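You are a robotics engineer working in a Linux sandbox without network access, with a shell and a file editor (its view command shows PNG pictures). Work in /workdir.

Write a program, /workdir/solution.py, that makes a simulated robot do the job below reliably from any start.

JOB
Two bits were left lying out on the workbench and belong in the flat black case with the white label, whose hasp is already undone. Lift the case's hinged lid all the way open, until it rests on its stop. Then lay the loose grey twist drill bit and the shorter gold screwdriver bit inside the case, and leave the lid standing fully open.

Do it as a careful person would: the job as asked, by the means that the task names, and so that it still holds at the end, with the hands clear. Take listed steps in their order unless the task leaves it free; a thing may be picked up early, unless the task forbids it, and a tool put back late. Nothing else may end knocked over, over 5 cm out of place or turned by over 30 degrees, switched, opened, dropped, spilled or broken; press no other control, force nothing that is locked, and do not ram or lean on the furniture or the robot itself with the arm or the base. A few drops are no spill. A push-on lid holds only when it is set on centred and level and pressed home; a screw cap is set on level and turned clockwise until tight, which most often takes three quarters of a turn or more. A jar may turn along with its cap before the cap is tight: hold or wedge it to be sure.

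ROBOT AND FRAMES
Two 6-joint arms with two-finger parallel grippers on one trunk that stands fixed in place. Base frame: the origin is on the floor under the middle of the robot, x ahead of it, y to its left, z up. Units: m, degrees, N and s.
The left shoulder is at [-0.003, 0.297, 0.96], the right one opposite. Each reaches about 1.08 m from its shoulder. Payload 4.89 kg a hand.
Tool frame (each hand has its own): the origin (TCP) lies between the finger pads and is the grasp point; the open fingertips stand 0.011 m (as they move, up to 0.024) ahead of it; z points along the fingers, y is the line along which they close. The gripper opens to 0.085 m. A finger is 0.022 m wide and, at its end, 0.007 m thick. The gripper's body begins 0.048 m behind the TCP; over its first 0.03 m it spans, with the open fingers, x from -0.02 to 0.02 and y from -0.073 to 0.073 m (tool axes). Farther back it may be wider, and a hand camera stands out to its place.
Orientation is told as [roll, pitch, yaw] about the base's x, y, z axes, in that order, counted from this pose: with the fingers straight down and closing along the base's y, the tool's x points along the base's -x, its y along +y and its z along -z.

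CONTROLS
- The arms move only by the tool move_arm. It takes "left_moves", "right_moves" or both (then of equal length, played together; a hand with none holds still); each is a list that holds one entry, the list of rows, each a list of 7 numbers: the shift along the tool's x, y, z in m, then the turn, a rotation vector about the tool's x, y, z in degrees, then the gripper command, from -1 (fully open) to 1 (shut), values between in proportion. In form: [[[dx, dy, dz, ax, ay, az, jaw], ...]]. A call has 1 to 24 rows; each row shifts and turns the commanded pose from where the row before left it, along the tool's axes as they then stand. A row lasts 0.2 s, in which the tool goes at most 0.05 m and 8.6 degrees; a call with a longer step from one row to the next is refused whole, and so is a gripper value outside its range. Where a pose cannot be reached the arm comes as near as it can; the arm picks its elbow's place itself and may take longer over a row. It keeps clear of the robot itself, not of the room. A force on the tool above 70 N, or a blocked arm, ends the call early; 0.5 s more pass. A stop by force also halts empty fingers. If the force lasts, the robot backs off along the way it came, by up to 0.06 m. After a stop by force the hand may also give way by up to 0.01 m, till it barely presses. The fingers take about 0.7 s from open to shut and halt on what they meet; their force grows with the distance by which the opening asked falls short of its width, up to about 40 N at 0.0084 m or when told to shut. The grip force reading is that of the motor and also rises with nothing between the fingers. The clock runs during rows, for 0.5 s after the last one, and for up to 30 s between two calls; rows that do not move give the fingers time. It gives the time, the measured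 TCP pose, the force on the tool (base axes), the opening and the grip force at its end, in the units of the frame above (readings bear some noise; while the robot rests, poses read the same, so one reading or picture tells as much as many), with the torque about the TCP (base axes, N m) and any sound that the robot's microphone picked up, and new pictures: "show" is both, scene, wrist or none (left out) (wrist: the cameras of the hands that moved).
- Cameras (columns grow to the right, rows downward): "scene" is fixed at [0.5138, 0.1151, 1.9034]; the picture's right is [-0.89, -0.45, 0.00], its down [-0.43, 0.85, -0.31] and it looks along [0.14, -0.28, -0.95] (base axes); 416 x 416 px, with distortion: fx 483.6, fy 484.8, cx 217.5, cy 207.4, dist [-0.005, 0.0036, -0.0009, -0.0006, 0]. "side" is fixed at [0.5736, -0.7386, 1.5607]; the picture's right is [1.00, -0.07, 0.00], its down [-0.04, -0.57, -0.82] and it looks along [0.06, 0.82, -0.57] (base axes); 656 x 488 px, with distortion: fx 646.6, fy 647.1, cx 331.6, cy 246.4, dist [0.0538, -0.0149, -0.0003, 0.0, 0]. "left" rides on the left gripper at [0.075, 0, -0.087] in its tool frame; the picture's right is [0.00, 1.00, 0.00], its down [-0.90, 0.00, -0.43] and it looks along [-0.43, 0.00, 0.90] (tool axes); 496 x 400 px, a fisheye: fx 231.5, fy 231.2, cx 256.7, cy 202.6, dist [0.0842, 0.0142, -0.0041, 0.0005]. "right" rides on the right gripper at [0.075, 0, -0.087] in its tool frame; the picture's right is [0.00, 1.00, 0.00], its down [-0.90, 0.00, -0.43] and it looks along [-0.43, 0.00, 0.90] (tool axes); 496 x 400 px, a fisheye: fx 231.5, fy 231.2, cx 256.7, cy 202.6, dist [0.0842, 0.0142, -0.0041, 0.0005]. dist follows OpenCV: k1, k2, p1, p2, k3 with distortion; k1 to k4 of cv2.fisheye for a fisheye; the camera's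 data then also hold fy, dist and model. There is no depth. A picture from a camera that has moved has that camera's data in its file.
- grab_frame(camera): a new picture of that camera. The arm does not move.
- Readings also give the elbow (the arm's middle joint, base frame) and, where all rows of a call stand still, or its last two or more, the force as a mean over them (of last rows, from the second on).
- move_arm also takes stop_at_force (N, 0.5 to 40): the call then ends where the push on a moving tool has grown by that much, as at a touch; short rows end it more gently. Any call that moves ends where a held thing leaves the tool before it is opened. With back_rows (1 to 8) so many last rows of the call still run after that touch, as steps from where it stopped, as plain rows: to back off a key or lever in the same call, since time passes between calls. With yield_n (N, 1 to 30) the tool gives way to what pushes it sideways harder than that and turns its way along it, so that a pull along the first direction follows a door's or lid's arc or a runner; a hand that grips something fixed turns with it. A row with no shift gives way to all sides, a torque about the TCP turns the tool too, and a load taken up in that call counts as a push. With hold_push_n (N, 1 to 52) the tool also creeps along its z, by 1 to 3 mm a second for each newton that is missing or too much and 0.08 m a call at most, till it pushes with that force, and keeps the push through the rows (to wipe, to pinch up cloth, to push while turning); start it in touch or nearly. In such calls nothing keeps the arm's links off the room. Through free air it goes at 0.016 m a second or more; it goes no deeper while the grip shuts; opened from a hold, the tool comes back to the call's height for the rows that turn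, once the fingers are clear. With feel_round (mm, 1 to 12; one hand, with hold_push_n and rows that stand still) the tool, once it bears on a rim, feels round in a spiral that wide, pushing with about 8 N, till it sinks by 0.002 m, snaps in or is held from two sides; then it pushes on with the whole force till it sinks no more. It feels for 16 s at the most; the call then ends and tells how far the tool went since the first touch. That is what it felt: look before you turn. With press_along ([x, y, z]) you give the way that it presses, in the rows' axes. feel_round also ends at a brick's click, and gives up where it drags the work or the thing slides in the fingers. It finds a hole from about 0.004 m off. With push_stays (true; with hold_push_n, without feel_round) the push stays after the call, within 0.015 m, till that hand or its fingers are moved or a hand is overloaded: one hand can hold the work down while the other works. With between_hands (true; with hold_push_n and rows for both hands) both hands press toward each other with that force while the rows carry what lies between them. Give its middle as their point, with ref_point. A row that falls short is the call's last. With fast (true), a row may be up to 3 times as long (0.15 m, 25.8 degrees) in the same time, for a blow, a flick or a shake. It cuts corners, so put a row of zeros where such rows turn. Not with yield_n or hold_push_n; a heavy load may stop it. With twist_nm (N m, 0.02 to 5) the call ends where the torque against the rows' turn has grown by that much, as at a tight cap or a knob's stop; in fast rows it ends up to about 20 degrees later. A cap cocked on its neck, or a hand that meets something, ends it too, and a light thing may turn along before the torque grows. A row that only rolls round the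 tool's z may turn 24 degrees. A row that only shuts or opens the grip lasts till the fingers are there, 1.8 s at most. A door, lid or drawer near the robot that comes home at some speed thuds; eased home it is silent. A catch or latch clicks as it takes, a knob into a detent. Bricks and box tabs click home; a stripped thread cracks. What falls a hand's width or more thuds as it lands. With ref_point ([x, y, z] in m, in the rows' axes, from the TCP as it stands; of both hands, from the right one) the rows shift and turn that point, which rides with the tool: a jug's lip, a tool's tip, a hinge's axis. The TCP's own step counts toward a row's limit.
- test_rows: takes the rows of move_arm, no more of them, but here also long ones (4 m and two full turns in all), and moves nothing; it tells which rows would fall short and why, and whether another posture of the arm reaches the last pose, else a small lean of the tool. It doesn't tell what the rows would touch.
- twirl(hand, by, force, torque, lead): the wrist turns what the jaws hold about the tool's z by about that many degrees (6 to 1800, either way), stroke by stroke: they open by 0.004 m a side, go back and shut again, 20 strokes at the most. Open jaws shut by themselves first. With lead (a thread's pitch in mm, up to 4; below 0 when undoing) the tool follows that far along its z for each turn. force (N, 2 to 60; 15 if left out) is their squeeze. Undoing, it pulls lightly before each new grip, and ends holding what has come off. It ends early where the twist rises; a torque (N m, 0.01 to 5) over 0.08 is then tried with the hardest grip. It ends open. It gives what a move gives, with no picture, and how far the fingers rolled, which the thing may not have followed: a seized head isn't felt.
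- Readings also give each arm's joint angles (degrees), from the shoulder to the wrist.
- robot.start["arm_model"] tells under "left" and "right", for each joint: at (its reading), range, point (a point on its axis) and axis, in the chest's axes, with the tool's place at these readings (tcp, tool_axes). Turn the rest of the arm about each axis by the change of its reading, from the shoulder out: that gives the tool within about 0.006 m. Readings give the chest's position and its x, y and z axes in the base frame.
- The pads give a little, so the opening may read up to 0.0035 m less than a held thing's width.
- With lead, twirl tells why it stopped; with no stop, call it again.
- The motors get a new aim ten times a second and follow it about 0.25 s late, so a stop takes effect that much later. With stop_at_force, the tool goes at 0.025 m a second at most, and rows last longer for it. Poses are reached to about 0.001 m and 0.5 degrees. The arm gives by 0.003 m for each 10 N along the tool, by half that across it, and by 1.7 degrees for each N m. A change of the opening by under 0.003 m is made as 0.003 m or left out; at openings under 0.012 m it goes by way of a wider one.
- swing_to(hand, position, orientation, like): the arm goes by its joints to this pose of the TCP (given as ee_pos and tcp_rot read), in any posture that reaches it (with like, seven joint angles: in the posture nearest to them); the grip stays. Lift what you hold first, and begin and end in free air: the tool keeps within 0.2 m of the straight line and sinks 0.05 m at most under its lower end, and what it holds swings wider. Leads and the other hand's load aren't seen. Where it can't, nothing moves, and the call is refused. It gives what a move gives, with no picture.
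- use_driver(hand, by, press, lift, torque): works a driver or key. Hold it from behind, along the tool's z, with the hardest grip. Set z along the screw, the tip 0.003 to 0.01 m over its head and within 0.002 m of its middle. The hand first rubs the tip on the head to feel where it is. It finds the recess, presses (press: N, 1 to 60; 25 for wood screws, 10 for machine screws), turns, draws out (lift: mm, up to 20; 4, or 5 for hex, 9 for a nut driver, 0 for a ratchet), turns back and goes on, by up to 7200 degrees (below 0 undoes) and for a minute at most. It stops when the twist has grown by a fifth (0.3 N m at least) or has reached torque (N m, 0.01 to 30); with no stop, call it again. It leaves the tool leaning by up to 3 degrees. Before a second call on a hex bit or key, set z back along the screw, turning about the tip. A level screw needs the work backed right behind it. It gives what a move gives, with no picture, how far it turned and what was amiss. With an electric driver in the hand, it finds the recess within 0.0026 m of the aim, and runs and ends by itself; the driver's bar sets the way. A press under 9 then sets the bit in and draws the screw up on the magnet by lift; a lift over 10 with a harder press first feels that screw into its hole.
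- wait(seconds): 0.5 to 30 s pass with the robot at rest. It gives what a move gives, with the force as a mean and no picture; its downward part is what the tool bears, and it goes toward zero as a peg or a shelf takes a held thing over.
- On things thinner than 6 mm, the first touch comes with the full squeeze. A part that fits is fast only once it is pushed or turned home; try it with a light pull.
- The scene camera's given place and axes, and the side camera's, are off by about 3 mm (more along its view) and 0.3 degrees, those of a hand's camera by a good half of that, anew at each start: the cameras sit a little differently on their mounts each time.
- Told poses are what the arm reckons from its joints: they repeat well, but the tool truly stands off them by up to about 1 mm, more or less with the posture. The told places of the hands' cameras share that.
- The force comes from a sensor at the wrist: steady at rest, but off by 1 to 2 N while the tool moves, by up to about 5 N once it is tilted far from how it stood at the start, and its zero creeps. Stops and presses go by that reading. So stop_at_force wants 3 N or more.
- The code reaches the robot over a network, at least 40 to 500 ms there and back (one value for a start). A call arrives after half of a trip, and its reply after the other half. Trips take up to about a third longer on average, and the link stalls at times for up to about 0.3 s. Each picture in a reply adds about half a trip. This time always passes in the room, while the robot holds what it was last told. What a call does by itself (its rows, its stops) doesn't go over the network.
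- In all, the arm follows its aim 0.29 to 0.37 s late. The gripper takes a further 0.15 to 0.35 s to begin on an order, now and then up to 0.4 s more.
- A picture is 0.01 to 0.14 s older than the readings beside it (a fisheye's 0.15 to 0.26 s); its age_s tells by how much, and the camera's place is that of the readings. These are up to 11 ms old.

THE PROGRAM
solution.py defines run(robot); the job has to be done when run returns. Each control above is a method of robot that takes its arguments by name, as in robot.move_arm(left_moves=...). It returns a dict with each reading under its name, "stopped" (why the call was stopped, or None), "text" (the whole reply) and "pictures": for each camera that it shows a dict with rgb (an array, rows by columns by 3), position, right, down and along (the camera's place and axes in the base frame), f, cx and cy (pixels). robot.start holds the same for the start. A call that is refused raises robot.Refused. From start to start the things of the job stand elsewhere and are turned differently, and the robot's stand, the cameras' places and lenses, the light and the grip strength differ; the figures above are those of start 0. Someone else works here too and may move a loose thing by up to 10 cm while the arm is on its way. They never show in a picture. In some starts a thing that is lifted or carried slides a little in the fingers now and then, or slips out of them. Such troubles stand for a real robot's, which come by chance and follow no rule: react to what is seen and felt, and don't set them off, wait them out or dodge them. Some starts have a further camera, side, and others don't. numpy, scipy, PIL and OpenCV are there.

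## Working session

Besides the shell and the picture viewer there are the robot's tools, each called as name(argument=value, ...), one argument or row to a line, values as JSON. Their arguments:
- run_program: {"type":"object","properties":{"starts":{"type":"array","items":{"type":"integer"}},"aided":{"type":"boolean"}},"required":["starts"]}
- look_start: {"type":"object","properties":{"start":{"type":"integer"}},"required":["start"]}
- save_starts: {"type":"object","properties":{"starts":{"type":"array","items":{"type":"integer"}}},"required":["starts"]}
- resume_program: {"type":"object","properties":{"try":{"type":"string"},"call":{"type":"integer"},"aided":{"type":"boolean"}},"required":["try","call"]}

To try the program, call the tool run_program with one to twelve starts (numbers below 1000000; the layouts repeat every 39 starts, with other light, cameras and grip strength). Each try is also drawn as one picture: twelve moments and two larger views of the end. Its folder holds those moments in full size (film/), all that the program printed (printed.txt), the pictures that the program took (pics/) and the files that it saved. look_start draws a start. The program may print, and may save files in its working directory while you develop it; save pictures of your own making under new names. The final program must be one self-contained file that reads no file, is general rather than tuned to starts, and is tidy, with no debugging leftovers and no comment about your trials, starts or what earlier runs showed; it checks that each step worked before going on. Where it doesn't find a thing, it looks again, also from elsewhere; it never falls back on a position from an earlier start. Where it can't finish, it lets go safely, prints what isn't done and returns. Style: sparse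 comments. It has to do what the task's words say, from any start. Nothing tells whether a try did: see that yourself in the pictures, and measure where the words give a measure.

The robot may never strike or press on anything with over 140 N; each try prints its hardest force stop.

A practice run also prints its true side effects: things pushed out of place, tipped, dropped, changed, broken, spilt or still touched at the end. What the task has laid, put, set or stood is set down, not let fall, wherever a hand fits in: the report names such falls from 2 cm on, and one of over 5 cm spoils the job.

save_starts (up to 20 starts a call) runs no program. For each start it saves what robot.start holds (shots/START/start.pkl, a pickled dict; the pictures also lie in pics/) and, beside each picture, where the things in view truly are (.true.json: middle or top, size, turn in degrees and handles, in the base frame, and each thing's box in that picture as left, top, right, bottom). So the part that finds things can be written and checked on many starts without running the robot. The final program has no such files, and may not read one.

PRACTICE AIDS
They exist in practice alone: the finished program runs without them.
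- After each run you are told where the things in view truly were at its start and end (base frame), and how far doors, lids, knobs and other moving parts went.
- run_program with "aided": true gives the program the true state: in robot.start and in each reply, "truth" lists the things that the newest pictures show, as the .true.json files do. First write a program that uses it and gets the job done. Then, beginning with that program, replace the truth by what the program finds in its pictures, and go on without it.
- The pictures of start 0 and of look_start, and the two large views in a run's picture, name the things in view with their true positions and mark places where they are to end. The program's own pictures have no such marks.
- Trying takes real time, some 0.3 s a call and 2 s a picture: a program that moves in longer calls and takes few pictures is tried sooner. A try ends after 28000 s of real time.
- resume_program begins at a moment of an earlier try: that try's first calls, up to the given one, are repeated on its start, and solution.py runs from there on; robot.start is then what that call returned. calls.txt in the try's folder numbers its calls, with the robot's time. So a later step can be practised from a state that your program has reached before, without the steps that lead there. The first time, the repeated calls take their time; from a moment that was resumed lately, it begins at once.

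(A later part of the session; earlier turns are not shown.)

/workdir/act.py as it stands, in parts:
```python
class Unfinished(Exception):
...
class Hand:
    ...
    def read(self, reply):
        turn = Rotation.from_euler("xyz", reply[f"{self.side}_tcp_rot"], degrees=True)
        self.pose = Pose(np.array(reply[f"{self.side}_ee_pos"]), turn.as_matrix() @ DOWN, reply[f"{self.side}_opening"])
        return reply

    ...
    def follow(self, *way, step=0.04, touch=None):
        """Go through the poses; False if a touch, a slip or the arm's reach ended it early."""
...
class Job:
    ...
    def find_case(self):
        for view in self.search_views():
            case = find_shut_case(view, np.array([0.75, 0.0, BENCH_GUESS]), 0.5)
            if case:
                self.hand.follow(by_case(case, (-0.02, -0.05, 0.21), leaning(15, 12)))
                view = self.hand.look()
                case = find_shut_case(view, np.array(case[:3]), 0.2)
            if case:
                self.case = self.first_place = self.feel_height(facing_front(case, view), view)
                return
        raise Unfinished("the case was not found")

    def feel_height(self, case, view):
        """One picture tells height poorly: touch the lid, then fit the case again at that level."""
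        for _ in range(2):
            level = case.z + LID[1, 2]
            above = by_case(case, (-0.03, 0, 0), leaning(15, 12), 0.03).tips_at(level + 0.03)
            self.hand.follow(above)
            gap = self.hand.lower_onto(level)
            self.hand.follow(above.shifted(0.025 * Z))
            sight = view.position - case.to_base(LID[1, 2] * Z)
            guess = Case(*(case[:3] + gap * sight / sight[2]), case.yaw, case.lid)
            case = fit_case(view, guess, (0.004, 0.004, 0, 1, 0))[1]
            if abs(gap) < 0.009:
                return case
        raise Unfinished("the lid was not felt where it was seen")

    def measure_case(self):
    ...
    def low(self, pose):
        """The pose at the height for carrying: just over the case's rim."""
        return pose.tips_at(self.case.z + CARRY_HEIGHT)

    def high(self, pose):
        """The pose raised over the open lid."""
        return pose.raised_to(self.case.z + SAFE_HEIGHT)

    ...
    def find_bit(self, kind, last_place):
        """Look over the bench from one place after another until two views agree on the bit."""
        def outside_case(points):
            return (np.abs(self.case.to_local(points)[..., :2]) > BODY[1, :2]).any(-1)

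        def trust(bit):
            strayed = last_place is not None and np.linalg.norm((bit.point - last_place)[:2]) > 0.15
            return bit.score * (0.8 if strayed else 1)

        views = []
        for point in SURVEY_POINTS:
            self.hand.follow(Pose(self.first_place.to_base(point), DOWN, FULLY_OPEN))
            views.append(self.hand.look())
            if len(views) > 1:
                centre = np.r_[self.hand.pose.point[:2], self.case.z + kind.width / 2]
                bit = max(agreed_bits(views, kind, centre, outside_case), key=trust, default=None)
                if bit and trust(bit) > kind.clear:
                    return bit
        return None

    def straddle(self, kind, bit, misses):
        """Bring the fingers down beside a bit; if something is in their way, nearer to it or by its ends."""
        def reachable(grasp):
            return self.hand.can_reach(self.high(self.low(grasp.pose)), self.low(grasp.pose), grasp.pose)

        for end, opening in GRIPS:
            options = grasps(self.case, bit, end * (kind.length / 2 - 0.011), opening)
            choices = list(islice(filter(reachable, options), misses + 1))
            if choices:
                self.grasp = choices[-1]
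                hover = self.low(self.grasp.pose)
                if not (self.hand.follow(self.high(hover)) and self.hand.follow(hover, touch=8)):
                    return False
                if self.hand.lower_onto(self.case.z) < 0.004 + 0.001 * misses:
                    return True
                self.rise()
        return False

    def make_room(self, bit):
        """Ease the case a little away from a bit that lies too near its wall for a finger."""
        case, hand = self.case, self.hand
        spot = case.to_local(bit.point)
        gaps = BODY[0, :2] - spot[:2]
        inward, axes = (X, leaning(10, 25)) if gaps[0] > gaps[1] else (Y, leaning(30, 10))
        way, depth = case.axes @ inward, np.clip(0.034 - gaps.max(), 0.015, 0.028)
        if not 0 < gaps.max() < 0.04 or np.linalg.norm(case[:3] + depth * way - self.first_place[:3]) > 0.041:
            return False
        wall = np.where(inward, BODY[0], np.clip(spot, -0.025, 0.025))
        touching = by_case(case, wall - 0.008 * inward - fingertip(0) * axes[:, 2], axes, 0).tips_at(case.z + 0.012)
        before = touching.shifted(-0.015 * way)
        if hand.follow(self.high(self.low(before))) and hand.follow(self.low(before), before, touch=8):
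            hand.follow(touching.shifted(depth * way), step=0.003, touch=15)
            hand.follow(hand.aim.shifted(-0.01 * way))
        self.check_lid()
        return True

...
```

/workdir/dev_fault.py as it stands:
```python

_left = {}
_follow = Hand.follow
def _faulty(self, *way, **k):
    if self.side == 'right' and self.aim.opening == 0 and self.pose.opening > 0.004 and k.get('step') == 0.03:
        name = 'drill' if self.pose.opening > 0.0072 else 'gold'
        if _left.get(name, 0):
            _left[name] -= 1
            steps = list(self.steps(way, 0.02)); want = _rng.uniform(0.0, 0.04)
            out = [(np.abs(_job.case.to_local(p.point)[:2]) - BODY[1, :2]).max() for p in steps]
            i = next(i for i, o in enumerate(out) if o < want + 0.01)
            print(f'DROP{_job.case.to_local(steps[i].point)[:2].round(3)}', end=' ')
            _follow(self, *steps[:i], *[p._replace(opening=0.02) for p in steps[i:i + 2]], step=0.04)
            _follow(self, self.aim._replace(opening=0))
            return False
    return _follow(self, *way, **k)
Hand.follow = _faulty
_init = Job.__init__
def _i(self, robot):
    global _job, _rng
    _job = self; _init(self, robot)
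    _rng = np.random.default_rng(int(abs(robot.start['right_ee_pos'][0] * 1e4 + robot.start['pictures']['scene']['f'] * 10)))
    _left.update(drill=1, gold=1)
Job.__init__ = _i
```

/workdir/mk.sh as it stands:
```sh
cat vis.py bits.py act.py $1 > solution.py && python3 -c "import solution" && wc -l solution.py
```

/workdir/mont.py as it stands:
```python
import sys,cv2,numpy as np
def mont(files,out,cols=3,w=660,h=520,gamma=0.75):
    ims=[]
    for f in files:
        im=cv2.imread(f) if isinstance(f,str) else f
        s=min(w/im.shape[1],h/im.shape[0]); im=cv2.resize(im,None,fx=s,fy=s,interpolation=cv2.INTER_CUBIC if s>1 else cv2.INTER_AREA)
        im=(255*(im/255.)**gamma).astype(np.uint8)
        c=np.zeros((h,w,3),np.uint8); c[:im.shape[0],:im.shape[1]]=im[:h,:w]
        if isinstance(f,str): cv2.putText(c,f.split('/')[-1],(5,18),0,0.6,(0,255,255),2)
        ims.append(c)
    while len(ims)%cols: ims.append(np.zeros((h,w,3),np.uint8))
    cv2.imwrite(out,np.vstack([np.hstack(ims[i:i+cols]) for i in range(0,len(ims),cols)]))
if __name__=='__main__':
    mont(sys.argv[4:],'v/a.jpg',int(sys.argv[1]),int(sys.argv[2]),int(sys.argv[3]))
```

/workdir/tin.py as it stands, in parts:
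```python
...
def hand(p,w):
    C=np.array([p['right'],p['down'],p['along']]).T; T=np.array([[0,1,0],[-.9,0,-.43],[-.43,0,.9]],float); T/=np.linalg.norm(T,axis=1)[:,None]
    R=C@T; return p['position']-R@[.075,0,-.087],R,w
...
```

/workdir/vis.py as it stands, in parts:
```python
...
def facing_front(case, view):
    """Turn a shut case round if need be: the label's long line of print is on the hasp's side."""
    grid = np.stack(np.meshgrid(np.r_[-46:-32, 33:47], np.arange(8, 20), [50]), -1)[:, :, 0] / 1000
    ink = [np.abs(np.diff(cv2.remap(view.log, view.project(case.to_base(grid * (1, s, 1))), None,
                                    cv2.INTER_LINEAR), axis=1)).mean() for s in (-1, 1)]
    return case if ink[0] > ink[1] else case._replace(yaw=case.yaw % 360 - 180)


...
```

View /workdir/runs/018_start12/film.png

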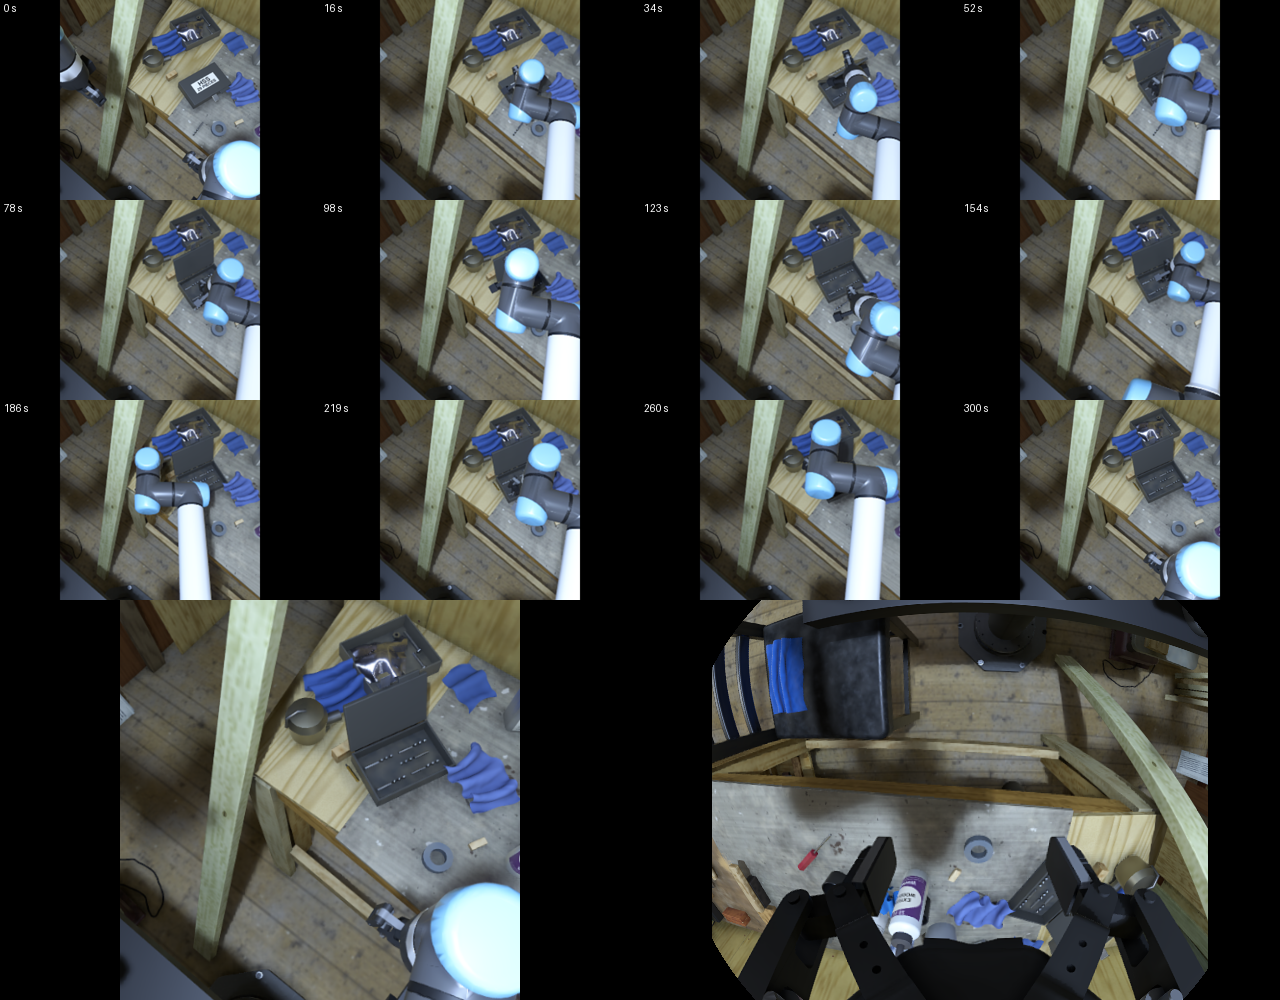

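```bash
cd /workdir && sed -i 's/want = _rng.uniform(0.0, 0.04)/want = _rng.uniform(-0.015, 0.03)/' dev_fault.py && sh mk.sh "dev.py dev_fault.py"
```

```text
793 solution.py
```

run_program(
  starts=[12,31,32,33,34,36],
)

```text
start 12: the program ran to its end; ended at 303 s after 142 calls; force stops 0; side effects: none; picture: runs/019_start12/film.png
truly, at the start (base frame, m): drill bit case lid middle [0.805, 0.004, 0.945], turned to 0.2 degrees (shut 0.0, open 110.0); drill bit middle [0.625, -0.084, 0.904], turned 178.0 degrees; drill bit case top [0.805, 0.005, 0.905], turned -22.0 degrees; driver bit middle [0.614, 0.154, 0.902], turned 54.0 degrees; long treated stud middle [0.654, 0.325, 1.101], turned -1.0 degrees; insulating tape roll middle [0.675, -0.155, 0.909], turned 0.0 degrees; exterior wood glue bottle middle [0.772, -0.305, 1.01], turned -50.0 degrees; drill bit case hasp middle [0.773, -0.074, 0.946], turned to 80.0 degrees (shut 0.0, open 80.0)
truly, at the end (base frame, m): drill bit case lid middle [0.863, 0.084, 0.999], turned to 110.0 degrees (shut 0.0, open 110.0); drill bit middle [0.847, -0.009, 0.909], turned 156.0 degrees; drill bit case top [0.825, -0.001, 0.905], turned -23.0 degrees; driver bit middle [0.783, 0.018, 0.908], turned -23.0 degrees; long treated stud middle [0.654, 0.325, 1.101], turned -1.0 degrees; insulating tape roll middle [0.675, -0.155, 0.909], turned 0.0 degrees; exterior wood glue bottle middle [0.772, -0.305, 1.01], turned -50.0 degrees
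truly, parts that move: drill bit case lid turns from 0 (shut) to 110 (open) degrees: 0.2 at the start, -0 to 110 on the way, 110 at the end; drill bit case hasp turns from 0 (shut) to 80 (open) degrees: 80 at the start, 80 to 80 on the way, 80 at the end
g1 L62 L109 (0.72,0.628,-0.081,179) g1 EMPTY L109 (0.62,0.710,-0.107,179) g1 DROP[-0.009 -0.074] LAYFAIL L111 (0.50,0.757,-0.089,167) g1 g-0 L108 in (0.58,0.613,0.152,234) g0 DROP[-0.1    0.013] LAYFAIL L108 (0.44,0.720,0.099,252) L108 (0.43,0.720,0.099,252) TRACK(0.827,-0.001,0.899,-23,109) L109 ROOM g0 g0 L111 in L110 Done: the lid stands open and both bits lie in the case.

start 31: the program ran to its end; ended at 284 s after 138 calls; force stops 0; side effects: none; picture: runs/019_start31/film.png
truly, at the start (base frame, m): drill bit case lid middle [0.805, -0.046, 0.945], turned to 0.2 degrees (shut 0.0, open 110.0); drill bit middle [0.615, -0.117, 0.904], turned 152.0 degrees; drill bit case top [0.805, -0.045, 0.905], turned -22.0 degrees; driver bit middle [0.642, 0.112, 0.902], turned 72.0 degrees; long treated stud middle [0.654, 0.275, 1.101], turned -1.0 degrees; spray gun cup middle [0.773, 0.202, 0.952], turned -30.0 degrees; insulating tape roll middle [0.675, -0.205, 0.909], turned 0.0 degrees
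truly, at the end (base frame, m): drill bit case lid middle [0.865, 0.032, 0.999], turned to 110.0 degrees (shut 0.0, open 110.0); drill bit middle [0.848, -0.061, 0.909], turned 157.0 degrees; drill bit case top [0.827, -0.053, 0.905], turned -23.0 degrees; driver bit middle [0.783, -0.036, 0.908], turned -22.0 degrees; long treated stud middle [0.654, 0.275, 1.101], turned -1.0 degrees; insulating tape roll middle [0.675, -0.205, 0.909], turned 0.0 degrees
truly, parts that move: drill bit case lid turns from 0 (shut) to 110 (open) degrees: 0.2 at the start, -0 to 110 on the way, 110 at the end; drill bit case hasp turns from 0 (shut) to 80 (open) degrees: 80 at the start, 80 to 80 on the way, 80 at the end; steel hinge leaf turns from 0 (shut) to 175 (open) degrees: 0 at the start, 0 to 0 on the way, 0 at the end
g1 L63 L109 (0.76,0.614,-0.117,153) g0 DROP[-0.049 -0.066] LAYFAIL L108 (0.53,0.693,-0.163,144) STOP[ar along as the tool got [-0. -0.  7.] op0.0288] g19 STOP[ar along as the tool got [1. 0. 7.] op0.0176] g19 g0 /lean0,oh-0.026 g0 L109 in (0.60,0.638,0.107,72) g-1 DROP[-0.118  0.029] LAYFAIL L110 (0.60,0.723,0.046,245) L110 (0.61,0.723,0.047,247) TRACK(0.824,-0.052,0.901,-23,109) L109 ROOM g-0 g1 L109 in L109 Done: the lid stands open and both bits lie in the case.

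start 32: the program ran to its end; ended at 229 s after 111 calls; force stops 0; side effects: none; picture: runs/019_start32/film.png
truly, at the start (base frame, m): drill bit case lid middle [0.855, -0.046, 0.945], turned to 0.2 degrees (shut 0.0, open 110.0); drill bit middle [0.645, -0.165, 0.904], turned -91.0 degrees; drill bit case top [0.855, -0.045, 0.905], turned -22.0 degrees; driver bit middle [0.685, 0.034, 0.902], turned 120.0 degrees; long treated stud middle [0.704, 0.275, 1.101], turned -1.0 degrees
truly, at the end (base frame, m): drill bit case lid middle [0.891, 0.041, 0.999], turned to 110.0 degrees (shut 0.0, open 110.0); drill bit middle [0.878, -0.057, 0.909], turned 158.0 degrees; drill bit case top [0.855, -0.045, 0.905], turned -22.0 degrees; driver bit middle [0.802, -0.026, 0.908], turned 157.0 degrees; long treated stud middle [0.704, 0.275, 1.101], turned -1.0 degrees
truly, parts that move: drill bit case lid turns from 0 (shut) to 110 (open) degrees: 0.2 at the start, -0 to 110 on the way, 110 at the end; drill bit case hasp turns from 0 (shut) to 80 (open) degrees: 80 at the start, 80 to 80 on the way, 80 at the end; steel hinge leaf turns from 0 (shut) to 175 (open) degrees: 0 at the start, 0 to 0 on the way, 0 at the end
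g0 L62 L109 (0.75,0.647,-0.171,269) g1 DROP[-0.036 -0.075] LAYFAIL L110 (0.71,0.806,-0.136,176) g1 g0 L109 in (0.37,0.688,0.029,120) g-0 DROP[-0.107  0.001] LAYFAIL L110 (0.54,0.732,-0.014,112) g1 g-0 L109 in L110 Done: the lid stands open and both bits lie in the case.

start 33: the program ran to its end; ended at 282 s after 145 calls; force stops 0; side effects: none; picture: runs/019_start33/film.png
truly, at the start (base frame, m): drill bit case lid middle [0.805, 0.004, 0.945], turned to 0.2 degrees (shut 0.0, open 110.0); drill bit middle [0.598, -0.083, 0.904], turned 67.0 degrees; drill bit case top [0.805, 0.005, 0.905], turned -22.0 degrees; driver bit middle [0.618, 0.14, 0.902], turned 159.0 degrees; long treated stud middle [0.654, 0.325, 1.101], turned -1.0 degrees; insulating tape roll middle [0.675, -0.155, 0.909], turned 0.0 degrees
truly, at the end (base frame, m): drill bit case lid middle [0.842, 0.093, 0.999], turned to 110.0 degrees (shut 0.0, open 110.0); drill bit middle [0.834, -0.005, 0.909], turned -23.0 degrees; drill bit case top [0.805, 0.007, 0.905], turned -23.0 degrees; driver bit middle [0.755, 0.027, 0.908], turned 158.0 degrees; long treated stud middle [0.654, 0.325, 1.101], turned -1.0 degrees; insulating tape roll middle [0.675, -0.155, 0.909], turned 0.0 degrees
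truly, parts that move: drill bit case lid turns from 0 (shut) to 110 (open) degrees: 0.2 at the start, -0 to 110 on the way, 110 at the end; drill bit case hasp turns from 0 (shut) to 80 (open) degrees: 80 at the start, 80 to 80 on the way, 80 at the end; steel hinge leaf turns from 0 (shut) to 175 (open) degrees: 0 at the start, 0 to 0 on the way, 0 at the end
g1 L63 L110 (0.73,0.597,-0.085,68) g1 DROP[-0.041 -0.066] LAYFAIL L109 (0.66,0.723,-0.078,15) g1 EMPTY L110 (0.63,0.633,-0.081,14) g1 STOP[ is now the measured one [ 0.  0. -0.] op0.0] EMPTY L110 (0.70,0.632,-0.077,35) g1 g0 L110 in (0.45,0.619,0.139,160) g0 DROP[-0.125  0.02 ] LAYFAIL L111 (0.48,0.702,0.087,167) g0 g0 L110 in L110 Done: the lid stands open and both bits lie in the case.

start 34: the program ran to its end; ended at 287 s after 125 calls; force stops 0; side effects: none; picture: runs/019_start34/film.png
truly, at the start (base frame, m): drill bit case lid middle [0.805, 0.004, 0.945], turned to 0.2 degrees (shut 0.0, open 110.0); drill bit middle [0.611, -0.062, 0.904], turned -75.0 degrees; drill bit case top [0.805, 0.005, 0.905], turned -22.0 degrees; driver bit middle [0.649, 0.15, 0.902], turned -144.0 degrees; long treated stud middle [0.654, 0.325, 1.101], turned -1.0 degrees; spray gun cup middle [0.773, 0.252, 0.952], turned -30.0 degrees; insulating tape roll middle [0.675, -0.155, 0.909], turned 0.0 degrees; pine offcut middle [0.76, 0.155, 0.916], turned -20.0 degrees; exterior wood glue bottle middle [0.772, -0.305, 1.01], turned -50.0 degrees; drill bit case hasp middle [0.773, -0.074, 0.946], turned to 80.0 degrees (shut 0.0, open 80.0); maple offcut middle [0.755, -0.21, 0.906], turned -30.0 degrees
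truly, at the end (base frame, m): drill bit case lid middle [0.842, 0.093, 0.999], turned to 110.0 degrees (shut 0.0, open 110.0); drill bit middle [0.837, -0.003, 0.909], turned 157.0 degrees; drill bit case top [0.805, 0.007, 0.905], turned -22.0 degrees; driver bit middle [0.757, 0.031, 0.908], turned 157.0 degrees; insulating tape roll middle [0.675, -0.155, 0.909], turned 0.0 degrees; long treated stud middle [0.654, 0.325, 1.101], turned -1.0 degrees; exterior wood glue bottle middle [0.772, -0.305, 1.01], turned -50.0 degrees; maple offcut middle [0.755, -0.21, 0.906], turned -30.0 degrees
truly, parts that move: drill bit case lid turns from 0 (shut) to 110 (open) degrees: 0.2 at the start, -0 to 110 on the way, 110 at the end; drill bit case hasp turns from 0 (shut) to 80 (open) degrees: 80 at the start, 80 to 80 on the way, 80 at the end; steel hinge leaf turns from 0 (shut) to 175 (open) degrees: 0 at the start, 0 to 0 on the way, 0 at the end
g-5 L63 L109 (0.76,0.614,-0.060,284) g1 DROP[-0.066 -0.075] LAYFAIL L109 (0.56,0.718,-0.073,175) g1 EMPTY L110 (0.55,0.754,-0.119,171) g1 g0 L109 in (0.62,0.653,0.155,38) g0 DROP[-0.116  0.031] LAYFAIL L109 (0.47,0.709,0.088,196) g0 g0 L110 in L109 Done: the lid stands open and both bits lie in the case.

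start 36: the program ran to its end; ended at 254 s after 111 calls; force stops 0; side effects: none; picture: runs/019_start36/film.png
truly, at the start (base frame, m): drill bit case lid middle [0.805, 0.004, 0.945], turned to 0.2 degrees (shut 0.0, open 110.0); drill bit middle [0.599, -0.059, 0.904], turned 126.0 degrees; drill bit case top [0.805, 0.005, 0.905], turned -22.0 degrees; driver bit middle [0.66, 0.061, 0.903], turned 90.0 degrees; long treated stud middle [0.654, 0.325, 1.101], turned -1.0 degrees; exterior wood glue bottle middle [0.772, -0.305, 1.01], turned -50.0 degrees; insulating tape roll middle [0.675, -0.155, 0.909], turned 0.0 degrees; maple offcut middle [0.755, -0.21, 0.906], turned -30.0 degrees; drill bit case hasp middle [0.773, -0.074, 0.946], turned to 80.0 degrees (shut 0.0, open 80.0); paper shop towel middle [0.779, -0.424, 0.91], its own corners [[0.749, -0.471, 0.92], [0.851, -0.448, 0.907], [0.806, -0.371, 0.901], [0.715, -0.395, 0.913]], 61% lying open
truly, at the end (base frame, m): drill bit case lid middle [0.841, 0.091, 0.999], turned to 110.0 degrees (shut 0.0, open 110.0); drill bit middle [0.828, -0.008, 0.909], turned 157.0 degrees; drill bit case top [0.805, 0.006, 0.905], turned -22.0 degrees; driver bit middle [0.765, 0.02, 0.908], turned -22.0 degrees; exterior wood glue bottle middle [0.772, -0.305, 1.01], turned -50.0 degrees; insulating tape roll middle [0.675, -0.155, 0.909], turned 0.0 degrees; long treated stud middle [0.654, 0.325, 1.101], turned -1.0 degrees; maple offcut middle [0.755, -0.21, 0.906], turned -30.0 degrees; paper shop towel middle [0.779, -0.424, 0.91], its own corners [[0.749, -0.471, 0.92], [0.851, -0.448, 0.907], [0.806, -0.371, 0.901], [0.715, -0.395, 0.913]], 61% lying open
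truly, parts that move: drill bit case lid turns from 0 (shut) to 110 (open) degrees: 0.2 at the start, -0 to 110 on the way, 110 at the end; drill bit case hasp turns from 0 (shut) to 80 (open) degrees: 80 at the start, 80 to 80 on the way, 80 at the end; steel hinge leaf turns from 0 (shut) to 175 (open) degrees: 0 at the start, 0 to 0 on the way, 0 at the end
g3 L61 L109 (0.59,0.604,-0.061,127) g1 DROP[-0.098 -0.092] LAYFAIL L110 (0.72,0.685,-0.045,133) g1 /lean0,oh0.026 g0 L110 in (0.45,0.662,0.053,90) g1 DROP[-0.133 -0.008] LAYFAIL L111 (0.44,0.676,0.051,250) g1 g2 L111 in L110 Done: the lid stands open and both bits lie in the case.
```

```bash
cd /workdir && python3 - <<'EOF'
def sub(f, a, b):
    s=open(f).read(); assert s.count(a)==1,(f,a,s.count(a)); open(f,'w').write(s.replace(a,b))
sub('act.py','''            strayed = last_place is not None and np.linalg.norm((bit.point - last_place)[:2]) > 0.15
            return bit.score * (0.8 if strayed else 1)
''','''            if last_place is None:
                return bit.score
            return bit.score * np.interp(np.linalg.norm((bit.point - last_place)[:2]), (0.08, 0.2), (1.1, 0.8))
''')
sub('act.py','''                if not (self.hand.follow(self.high(hover)) and self.hand.follow(hover, touch=8)):
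''','''                if not self.hand.follow(self.high(hover), hover, touch=9):
''')
sub('act.py','''        if hand.follow(self.high(self.low(before))) and hand.follow(self.low(before), before, touch=8):
''','''        if hand.follow(self.high(self.low(before)), self.low(before), before, touch=9):
''')
sub('act.py','''            if case:
                self.case = self.first_place = self.feel_height(facing_front(case, view), view)
                return
''','''            if case:
                self.case = self.first_place = self.feel_height(facing_front(case, view), view)
            if self.case:
                return
''')
sub('act.py','''        raise Unfinished("the lid was not felt where it was seen")
''','''        return None
''')
EOF
sh mk.sh dev.py; awk 'length>120' vis.py bits.py act.py
```

```text
771 solution.py
```

run_program(
  starts=[37,38,100,101,102,103,104,105,106,107],
)

```text
start 37: the program ran to its end; ended at 159 s after 73 calls; force stops 0; side effects: none; picture: runs/020_start37/film.png
truly, at the start (base frame, m): drill bit case lid middle [0.805, 0.054, 0.945], turned to 0.2 degrees (shut 0.0, open 110.0); drill bit middle [0.609, -0.025, 0.904], turned 10.0 degrees; drill bit case top [0.805, 0.055, 0.905], turned -22.0 degrees; driver bit middle [0.638, 0.138, 0.902], turned -18.0 degrees; long treated stud middle [0.654, 0.375, 1.101], turned -1.0 degrees; spray gun cup middle [0.773, 0.302, 0.952], turned -30.0 degrees; pine offcut middle [0.76, 0.205, 0.916], turned -20.0 degrees; insulating tape roll middle [0.675, -0.105, 0.909], turned 0.0 degrees; exterior wood glue bottle middle [0.772, -0.255, 1.01], turned -50.0 degrees; drill bit case hasp middle [0.773, -0.024, 0.946], turned to 80.0 degrees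 (shut 0.0, open 80.0); drill bit case middle [0.805, 0.055, 0.919], turned -22.0 degrees
truly, at the end (base frame, m): drill bit case lid middle [0.842, 0.142, 0.999], turned to 110.0 degrees (shut 0.0, open 110.0); drill bit middle [0.832, 0.042, 0.909], turned -23.0 degrees; drill bit case top [0.805, 0.056, 0.905], turned -23.0 degrees; driver bit middle [0.761, 0.073, 0.908], turned -23.0 degrees; long treated stud middle [0.654, 0.375, 1.101], turned -1.0 degrees; insulating tape roll middle [0.675, -0.105, 0.909], turned 0.0 degrees; exterior wood glue bottle middle [0.772, -0.255, 1.01], turned -50.0 degrees
truly, parts that move: drill bit case lid turns from 0 (shut) to 110 (open) degrees: 0.2 at the start, -0 to 110 on the way, 110 at the end; drill bit case hasp turns from 0 (shut) to 80 (open) degrees: 80 at the start, 80 to 80 on the way, 80 at the end; steel hinge leaf turns from 0 (shut) to 175 (open) degrees: 0 at the start, 0 to 0 on the way, 0 at the end
g4 L62 L111 (0.64,0.606,-0.026,8) g1 g1 L110 in (0.26,0.632,0.137,339) g-0 g1 L110 in L110 Done: the lid stands open and both bits lie in the case.

start 38: the program ran to its end; ended at 192 s after 88 calls; force stops 0; side effects: none; picture: runs/020_start38/film.png
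truly, at the start (base frame, m): drill bit case lid middle [0.805, 0.004, 0.945], turned to 0.2 degrees (shut 0.0, open 110.0); drill bit middle [0.66, -0.08, 0.904], turned 90.0 degrees; drill bit case top [0.805, 0.005, 0.905], turned -22.0 degrees; driver bit middle [0.655, 0.132, 0.902], turned -54.0 degrees; long treated stud middle [0.654, 0.325, 1.101], turned -1.0 degrees; spray gun cup middle [0.773, 0.252, 0.952], turned -30.0 degrees; pine offcut middle [0.76, 0.155, 0.916], turned -20.0 degrees
truly, at the end (base frame, m): drill bit case lid middle [0.842, 0.092, 0.999], turned to 110.0 degrees (shut 0.0, open 110.0); drill bit middle [0.831, -0.002, 0.909], turned -22.0 degrees; drill bit case top [0.805, 0.006, 0.905], turned -23.0 degrees; driver bit middle [0.765, 0.026, 0.908], turned -23.0 degrees; long treated stud middle [0.654, 0.325, 1.101], turned -1.0 degrees
truly, parts that move: drill bit case lid turns from 0 (shut) to 110 (open) degrees: 0.2 at the start, -0 to 110 on the way, 110 at the end; drill bit case hasp turns from 0 (shut) to 80 (open) degrees: 80 at the start, 80 to 80 on the way, 80 at the end; steel hinge leaf turns from 0 (shut) to 175 (open) degrees: 0 at the start, 0 to 0 on the way, 0 at the end
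g3 L63 L111 (0.83,0.660,-0.081,90) g1 EMPTY L110 (0.79,0.627,0.007,88) g1 g-0 L110 in (0.38,0.651,0.138,307) g-0 g0 L110 in L108 Done: the lid stands open and both bits lie in the case.

start 100: the program ran to its end; ended at 167 s after 71 calls; force stops 0; side effects: none; picture: runs/020_start100/film.png
truly, at the start (base frame, m): drill bit case lid middle [0.755, 0.004, 0.945], turned to 0.2 degrees (shut 0.0, open 110.0); drill bit middle [0.61, -0.08, 0.904], turned 90.0 degrees; drill bit case top [0.755, 0.005, 0.905], turned -22.0 degrees; driver bit middle [0.568, 0.111, 0.902], turned 51.0 degrees; long treated stud middle [0.604, 0.325, 1.101], turned -1.0 degrees; insulating tape roll middle [0.625, -0.155, 0.909], turned 0.0 degrees; exterior wood glue bottle middle [0.722, -0.305, 1.01], turned -50.0 degrees; drill bit case hasp middle [0.723, -0.074, 0.946], turned to 80.0 degrees (shut 0.0, open 80.0); maple offcut middle [0.705, -0.21, 0.906], turned -30.0 degrees; spray gun cup middle [0.723, 0.252, 0.952], turned -30.0 degrees
truly, at the end (base frame, m): drill bit case lid middle [0.792, 0.092, 0.999], turned to 110.0 degrees (shut 0.0, open 110.0); drill bit middle [0.784, -0.003, 0.909], turned -22.0 degrees; drill bit case top [0.755, 0.006, 0.905], turned -23.0 degrees; driver bit middle [0.711, 0.027, 0.908], turned -23.0 degrees; long treated stud middle [0.604, 0.325, 1.101], turned -1.0 degrees; insulating tape roll middle [0.625, -0.155, 0.909], turned 0.0 degrees; exterior wood glue bottle middle [0.722, -0.305, 1.01], turned -50.0 degrees; maple offcut middle [0.705, -0.21, 0.906], turned -30.0 degrees; drill bit middle [0.702, -0.004, 0.909], turned -23.0 degrees
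truly, parts that move: drill bit case lid turns from 0 (shut) to 110 (open) degrees: 0.2 at the start, -0 to 110 on the way, 110 at the end; drill bit case hasp turns from 0 (shut) to 80 (open) degrees: 80 at the start, 80 to 80 on the way, 80 at the end; steel hinge leaf turns from 0 (shut) to 175 (open) degrees: 0 at the start, 0 to 0 on the way, 0 at the end
g-0 L63 L109 (0.85,0.611,-0.080,90) g1 g0 L111 in (0.67,0.567,0.111,231) g-0 g-0 L109 in L110 Done: the lid stands open and both bits lie in the case.

start 101: the program ran to its end; ended at 24 s after 12 calls; force stops 0; side effects: bitcase lid was not taken as far as it goes; picture: runs/020_start101/film.png
truly, at the start (base frame, m): drill bit case lid middle [0.805, 0.054, 0.945], turned to 0.2 degrees (shut 0.0, open 110.0); drill bit middle [0.6, -0.031, 0.904], turned 55.0 degrees; drill bit case top [0.805, 0.055, 0.905], turned -22.0 degrees; driver bit middle [0.655, 0.174, 0.902], turned -102.0 degrees; long treated stud middle [0.654, 0.375, 1.101], turned -1.0 degrees
truly, at the end (base frame, m): drill bit case lid middle [0.805, 0.054, 0.945], turned to 0.2 degrees (shut 0.0, open 110.0); drill bit middle [0.6, -0.031, 0.904], turned 55.0 degrees; drill bit case top [0.805, 0.055, 0.905], turned -22.0 degrees; driver bit middle [0.655, 0.174, 0.902], turned -102.0 degrees; long treated stud middle [0.654, 0.375, 1.101], turned -1.0 degrees
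truly, parts that move: drill bit case lid turns from 0 (shut) to 110 (open) degrees: 0.2 at the start, 0.2 to 0.2 on the way, 0.2 at the end; drill bit case hasp turns from 0 (shut) to 80 (open) degrees: 80 at the start, 80 to 80 on the way, 80 at the end; steel hinge leaf turns from 0 (shut) to 175 (open) degrees: 0 at the start, 0 to 0 on the way, 0 at the end; spray adhesive can nozzle slides from 0 (shut) to 4 (open) mm: -0 at the start, -0 to -0 on the way, -0 at the end
Stopped: the case was not found
Not done: open the lid; lay the drill bit in the case; lay the screwdriver bit in the case; leave the lid fully open

start 102: the program ran to its end; ended at 180 s after 71 calls; force stops 0; side effects: none; picture: runs/020_start102/film.png
truly, at the start (base frame, m): drill bit case lid middle [0.755, 0.004, 0.945], turned to 0.2 degrees (shut 0.0, open 110.0); drill bit middle [0.564, -0.071, 0.904], turned -39.0 degrees; drill bit case top [0.755, 0.005, 0.905], turned -22.0 degrees; driver bit middle [0.593, 0.174, 0.902], turned 36.0 degrees; long treated stud middle [0.604, 0.325, 1.101], turned -1.0 degrees; exterior wood glue bottle middle [0.722, -0.305, 1.01], turned -50.0 degrees; insulating tape roll middle [0.625, -0.155, 0.909], turned 0.0 degrees; maple offcut middle [0.705, -0.21, 0.906], turned -30.0 degrees; drill bit case hasp middle [0.723, -0.074, 0.946], turned to 80.0 degrees (shut 0.0, open 80.0); paper shop towel middle [0.729, -0.424, 0.91], its own corners [[0.699, -0.471, 0.92], [0.801, -0.448, 0.907], [0.756, -0.371, 0.901], [0.665, -0.395, 0.913]], 61% lying open; spray can cap middle [0.81, -0.31, 0.93], turned 0.0 degrees
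truly, at the end (base frame, m): drill bit case lid middle [0.791, 0.091, 0.999], turned to 110.0 degrees (shut 0.0, open 110.0); drill bit middle [0.78, -0.007, 0.909], turned -23.0 degrees; drill bit case top [0.755, 0.005, 0.905], turned -22.0 degrees; driver bit middle [0.709, 0.023, 0.908], turned -22.0 degrees; exterior wood glue bottle middle [0.722, -0.305, 1.01], turned -50.0 degrees; long treated stud middle [0.604, 0.325, 1.101], turned -1.0 degrees; insulating tape roll middle [0.625, -0.155, 0.909], turned 0.0 degrees; maple offcut middle [0.705, -0.21, 0.906], turned -30.0 degrees; paper shop towel middle [0.729, -0.424, 0.91], its own corners [[0.699, -0.471, 0.92], [0.801, -0.448, 0.907], [0.756, -0.371, 0.901], [0.665, -0.395, 0.913]], 61% lying open; spray can cap middle [0.81, -0.31, 0.93], turned 0.0 degrees
truly, parts that move: drill bit case lid turns from 0 (shut) to 110 (open) degrees: 0.2 at the start, -0 to 110 on the way, 110 at the end; drill bit case hasp turns from 0 (shut) to 80 (open) degrees: 80 at the start, 80 to 80 on the way, 80 at the end; steel hinge leaf turns from 0 (shut) to 175 (open) degrees: 0 at the start, 0 to 0 on the way, 0 at the end
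g-3 L62 L109 (0.76,0.566,-0.073,318) g1 g-0 L110 in (0.65,0.589,0.172,218) g-0 g0 L110 in L110 Done: the lid stands open and both bits lie in the case.

start 103: the program ran to its end; ended at 166 s after 73 calls; force stops 0; side effects: none; picture: runs/020_start103/film.png
truly, at the start (base frame, m): drill bit case lid middle [0.805, 0.054, 0.945], turned to 0.2 degrees (shut 0.0, open 110.0); drill bit middle [0.604, -0.034, 0.904], turned 144.0 degrees; drill bit case top [0.805, 0.055, 0.905], turned -22.0 degrees; driver bit middle [0.647, 0.148, 0.902], turned 27.0 degrees; long treated stud middle [0.654, 0.375, 1.101], turned -1.0 degrees
truly, at the end (base frame, m): drill bit case lid middle [0.842, 0.143, 0.999], turned to 110.0 degrees (shut 0.0, open 110.0); drill bit middle [0.83, 0.046, 0.909], turned 157.0 degrees; drill bit case top [0.805, 0.057, 0.905], turned -23.0 degrees; driver bit middle [0.762, 0.077, 0.908], turned -23.0 degrees; long treated stud middle [0.654, 0.375, 1.101], turned -1.0 degrees
truly, parts that move: drill bit case lid turns from 0 (shut) to 110 (open) degrees: 0.2 at the start, -0 to 110 on the way, 110 at the end; drill bit case hasp turns from 0 (shut) to 80 (open) degrees: 80 at the start, 80 to 80 on the way, 80 at the end; steel hinge leaf turns from 0 (shut) to 175 (open) degrees: 0 at the start, 0 to 0 on the way, 0 at the end
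g-0 L63 L111 (0.58,0.607,-0.031,147) g1 g0 L111 in (0.51,0.645,0.147,207) g0 g0 L110 in L109 Done: the lid stands open and both bits lie in the case.

start 104: the program ran to its end; ended at 241 s after 108 calls; force stops 0; side effects: none; picture: runs/020_start104/film.png
truly, at the start (base frame, m): drill bit case lid middle [0.805, -0.046, 0.945], turned to 0.2 degrees (shut 0.0, open 110.0); drill bit middle [0.61, -0.126, 0.904], turned -46.0 degrees; drill bit case top [0.805, -0.045, 0.905], turned -22.0 degrees; driver bit middle [0.651, 0.039, 0.902], turned -97.0 degrees; long treated stud middle [0.654, 0.275, 1.101], turned -1.0 degrees; insulating tape roll middle [0.675, -0.205, 0.909], turned 0.0 degrees; exterior wood glue bottle middle [0.772, -0.355, 1.01], turned -50.0 degrees; maple offcut middle [0.755, -0.26, 0.906], turned -30.0 degrees; drill bit case hasp middle [0.773, -0.124, 0.946], turned to 80.0 degrees (shut 0.0, open 80.0)
truly, at the end (base frame, m): drill bit case lid middle [0.856, 0.04, 0.999], turned to 110.0 degrees (shut 0.0, open 110.0); drill bit middle [0.847, -0.057, 0.909], turned -21.0 degrees; drill bit case top [0.821, -0.047, 0.905], turned -21.0 degrees; driver bit middle [0.771, -0.026, 0.908], turned 158.0 degrees; long treated stud middle [0.654, 0.275, 1.101], turned -1.0 degrees; insulating tape roll middle [0.675, -0.205, 0.909], turned 0.0 degrees; exterior wood glue bottle middle [0.772, -0.355, 1.01], turned -50.0 degrees; maple offcut middle [0.755, -0.26, 0.906], turned -30.0 degrees
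truly, parts that move: drill bit case lid turns from 0 (shut) to 110 (open) degrees: 0.2 at the start, -0 to 110 on the way, 110 at the end; drill bit case hasp turns from 0 (shut) to 80 (open) degrees: 80 at the start, 80 to 80 on the way, 80 at the end; steel hinge leaf turns from 0 (shut) to 175 (open) degrees: 0 at the start, 0 to 0 on the way, 0 at the end
g-0 L63 L109 (0.63,0.612,-0.127,311) g1 EMPTY L109 (0.70,0.663,-0.058,310) g1 STOP[ is now the measured one [ 0. -0. -7.] op0.0] EMPTY L110 (0.75,0.663,-0.059,340) TRACK(0.821,-0.046,0.899,-22,109) L109 ROOM g1 g2 L111 in (0.45,0.651,0.043,263) g-0 g-0 L109 in L110 Done: the lid stands open and both bits lie in the case.

start 105: the program ran to its end; ended at 180 s after 71 calls; force stops 0; side effects: none; picture: runs/020_start105/film.png
truly, at the start (base frame, m): drill bit case lid middle [0.755, 0.004, 0.945], turned to 0.2 degrees (shut 0.0, open 110.0); drill bit middle [0.571, -0.074, 0.904], turned 152.0 degrees; drill bit case top [0.755, 0.005, 0.905], turned -22.0 degrees; driver bit middle [0.574, 0.169, 0.902], turned -89.0 degrees; long treated stud middle [0.604, 0.325, 1.101], turned -1.0 degrees
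truly, at the end (base frame, m): drill bit case lid middle [0.791, 0.091, 0.999], turned to 110.0 degrees (shut 0.0, open 110.0); drill bit middle [0.781, -0.007, 0.909], turned 157.0 degrees; drill bit case top [0.755, 0.006, 0.905], turned -22.0 degrees; driver bit middle [0.704, 0.026, 0.908], turned 157.0 degrees; long treated stud middle [0.604, 0.325, 1.101], turned -1.0 degrees
truly, parts that move: drill bit case lid turns from 0 (shut) to 110 (open) degrees: 0.2 at the start, -0 to 110 on the way, 110 at the end; drill bit case hasp turns from 0 (shut) to 80 (open) degrees: 80 at the start, 80 to 80 on the way, 80 at the end; steel hinge leaf turns from 0 (shut) to 175 (open) degrees: 0 at the start, 0 to 0 on the way, 0 at the end
g-1 L62 L109 (0.71,0.572,-0.075,153) g1 g0 L110 in (0.53,0.573,0.174,90) g-0 g-0 L109 in L109 Done: the lid stands open and both bits lie in the case.

start 106: the program ran to its end; ended at 157 s after 71 calls; force stops 0; side effects: none; picture: runs/020_start106/film.png
truly, at the start (base frame, m): drill bit case lid middle [0.805, 0.004, 0.945], turned to 0.2 degrees (shut 0.0, open 110.0); drill bit middle [0.66, -0.08, 0.904], turned 90.0 degrees; drill bit case top [0.805, 0.005, 0.905], turned -22.0 degrees; driver bit middle [0.623, 0.115, 0.902], turned 20.0 degrees; long treated stud middle [0.654, 0.325, 1.101], turned -1.0 degrees; spray gun cup middle [0.773, 0.252, 0.952], turned -30.0 degrees; pine offcut middle [0.76, 0.155, 0.916], turned -20.0 degrees
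truly, at the end (base frame, m): drill bit case lid middle [0.842, 0.092, 0.999], turned to 110.0 degrees (shut 0.0, open 110.0); drill bit middle [0.829, -0.003, 0.909], turned -24.0 degrees; drill bit case top [0.804, 0.007, 0.905], turned -23.0 degrees; driver bit middle [0.76, 0.028, 0.908], turned -23.0 degrees; long treated stud middle [0.654, 0.325, 1.101], turned -1.0 degrees
truly, parts that move: drill bit case lid turns from 0 (shut) to 110 (open) degrees: 0.2 at the start, -0 to 110 on the way, 110 at the end; drill bit case hasp turns from 0 (shut) to 80 (open) degrees: 80 at the start, 80 to 80 on the way, 80 at the end; steel hinge leaf turns from 0 (shut) to 175 (open) degrees: 0 at the start, 0 to 0 on the way, 0 at the end
g-1 L63 L110 (0.81,0.659,-0.082,90) g1 g1 L110 in (0.62,0.618,0.117,199) g-0 g0 L110 in L110 Done: the lid stands open and both bits lie in the case.

start 107: the program ran to its end; ended at 187 s after 88 calls; force stops 0; side effects: none; picture: runs/020_start107/film.png
truly, at the start (base frame, m): drill bit case lid middle [0.755, 0.004, 0.945], turned to 0.2 degrees (shut 0.0, open 110.0); drill bit middle [0.61, -0.08, 0.904], turned 90.0 degrees; drill bit case top [0.755, 0.005, 0.905], turned -22.0 degrees; driver bit middle [0.578, 0.137, 0.902], turned -41.0 degrees; long treated stud middle [0.604, 0.325, 1.101], turned -1.0 degrees; insulating tape roll middle [0.625, -0.155, 0.909], turned 0.0 degrees; exterior wood glue bottle middle [0.722, -0.305, 1.01], turned -50.0 degrees; spray gun cup middle [0.723, 0.252, 0.952], turned -30.0 degrees; pine offcut middle [0.71, 0.155, 0.916], turned -20.0 degrees; maple offcut middle [0.705, -0.21, 0.906], turned -30.0 degrees; drill bit case hasp middle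 [0.723, -0.074, 0.946], turned to 80.0 degrees (shut 0.0, open 80.0)
truly, at the end (base frame, m): drill bit case lid middle [0.791, 0.092, 0.999], turned to 110.0 degrees (shut 0.0, open 110.0); drill bit middle [0.782, -0.006, 0.909], turned -25.0 degrees; drill bit case top [0.755, 0.006, 0.905], turned -23.0 degrees; driver bit middle [0.712, 0.024, 0.908], turned -23.0 degrees; long treated stud middle [0.604, 0.325, 1.101], turned -1.0 degrees; insulating tape roll middle [0.625, -0.155, 0.909], turned 0.0 degrees; exterior wood glue bottle middle [0.722, -0.305, 1.01], turned -50.0 degrees; maple offcut middle [0.705, -0.21, 0.906], turned -30.0 degrees
truly, parts that move: drill bit case lid turns from 0 (shut) to 110 (open) degrees: 0.2 at the start, -0 to 110 on the way, 110 at the end; drill bit case hasp turns from 0 (shut) to 80 (open) degrees: 80 at the start, 80 to 80 on the way, 80 at the end; steel hinge leaf turns from 0 (shut) to 175 (open) degrees: 0 at the start, 0 to 0 on the way, 0 at the end
g-1 L64 L111 (0.84,0.610,-0.082,90) g1 EMPTY L109 (0.75,0.594,-0.002,90) g1 g1 L111 in (0.45,0.575,0.142,139) g-0 g0 L109 in L109 Done: the lid stands open and both bits lie in the case.
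```

```bash
cd /workdir; ls runs/020_start101/pics/*.png; cat runs/020_start101/calls.txt | tr '\n' ';'; python3 mont.py 3 496 400 $(ls runs/020_start101/pics/*.png | grep -v 000_left | grep -v 000_right)
```

```text
runs/020_start101/pics/000_left.png
runs/020_start101/pics/000_right.png
runs/020_start101/pics/000_scene.png
runs/020_start101/pics/000_side.png
runs/020_start101/pics/004_right.png
runs/020_start101/pics/006_right.png
runs/020_start101/pics/009_right.png
runs/020_start101/pics/011_right.png
runs/020_start101/pics/014_right.png
1 1.6 s move_arm;2 5.9 s move_arm;3 6.1 s grab_frame;4 8.7 s move_arm;5 8.9 s grab_frame;6 12.4 s move_arm;7 12.6 s grab_frame;8 15.3 s move_arm;9 15.6 s grab_frame;10 19.2 s move_arm;11 19.4 s grab_frame;12 23.4 s move_arm;
```

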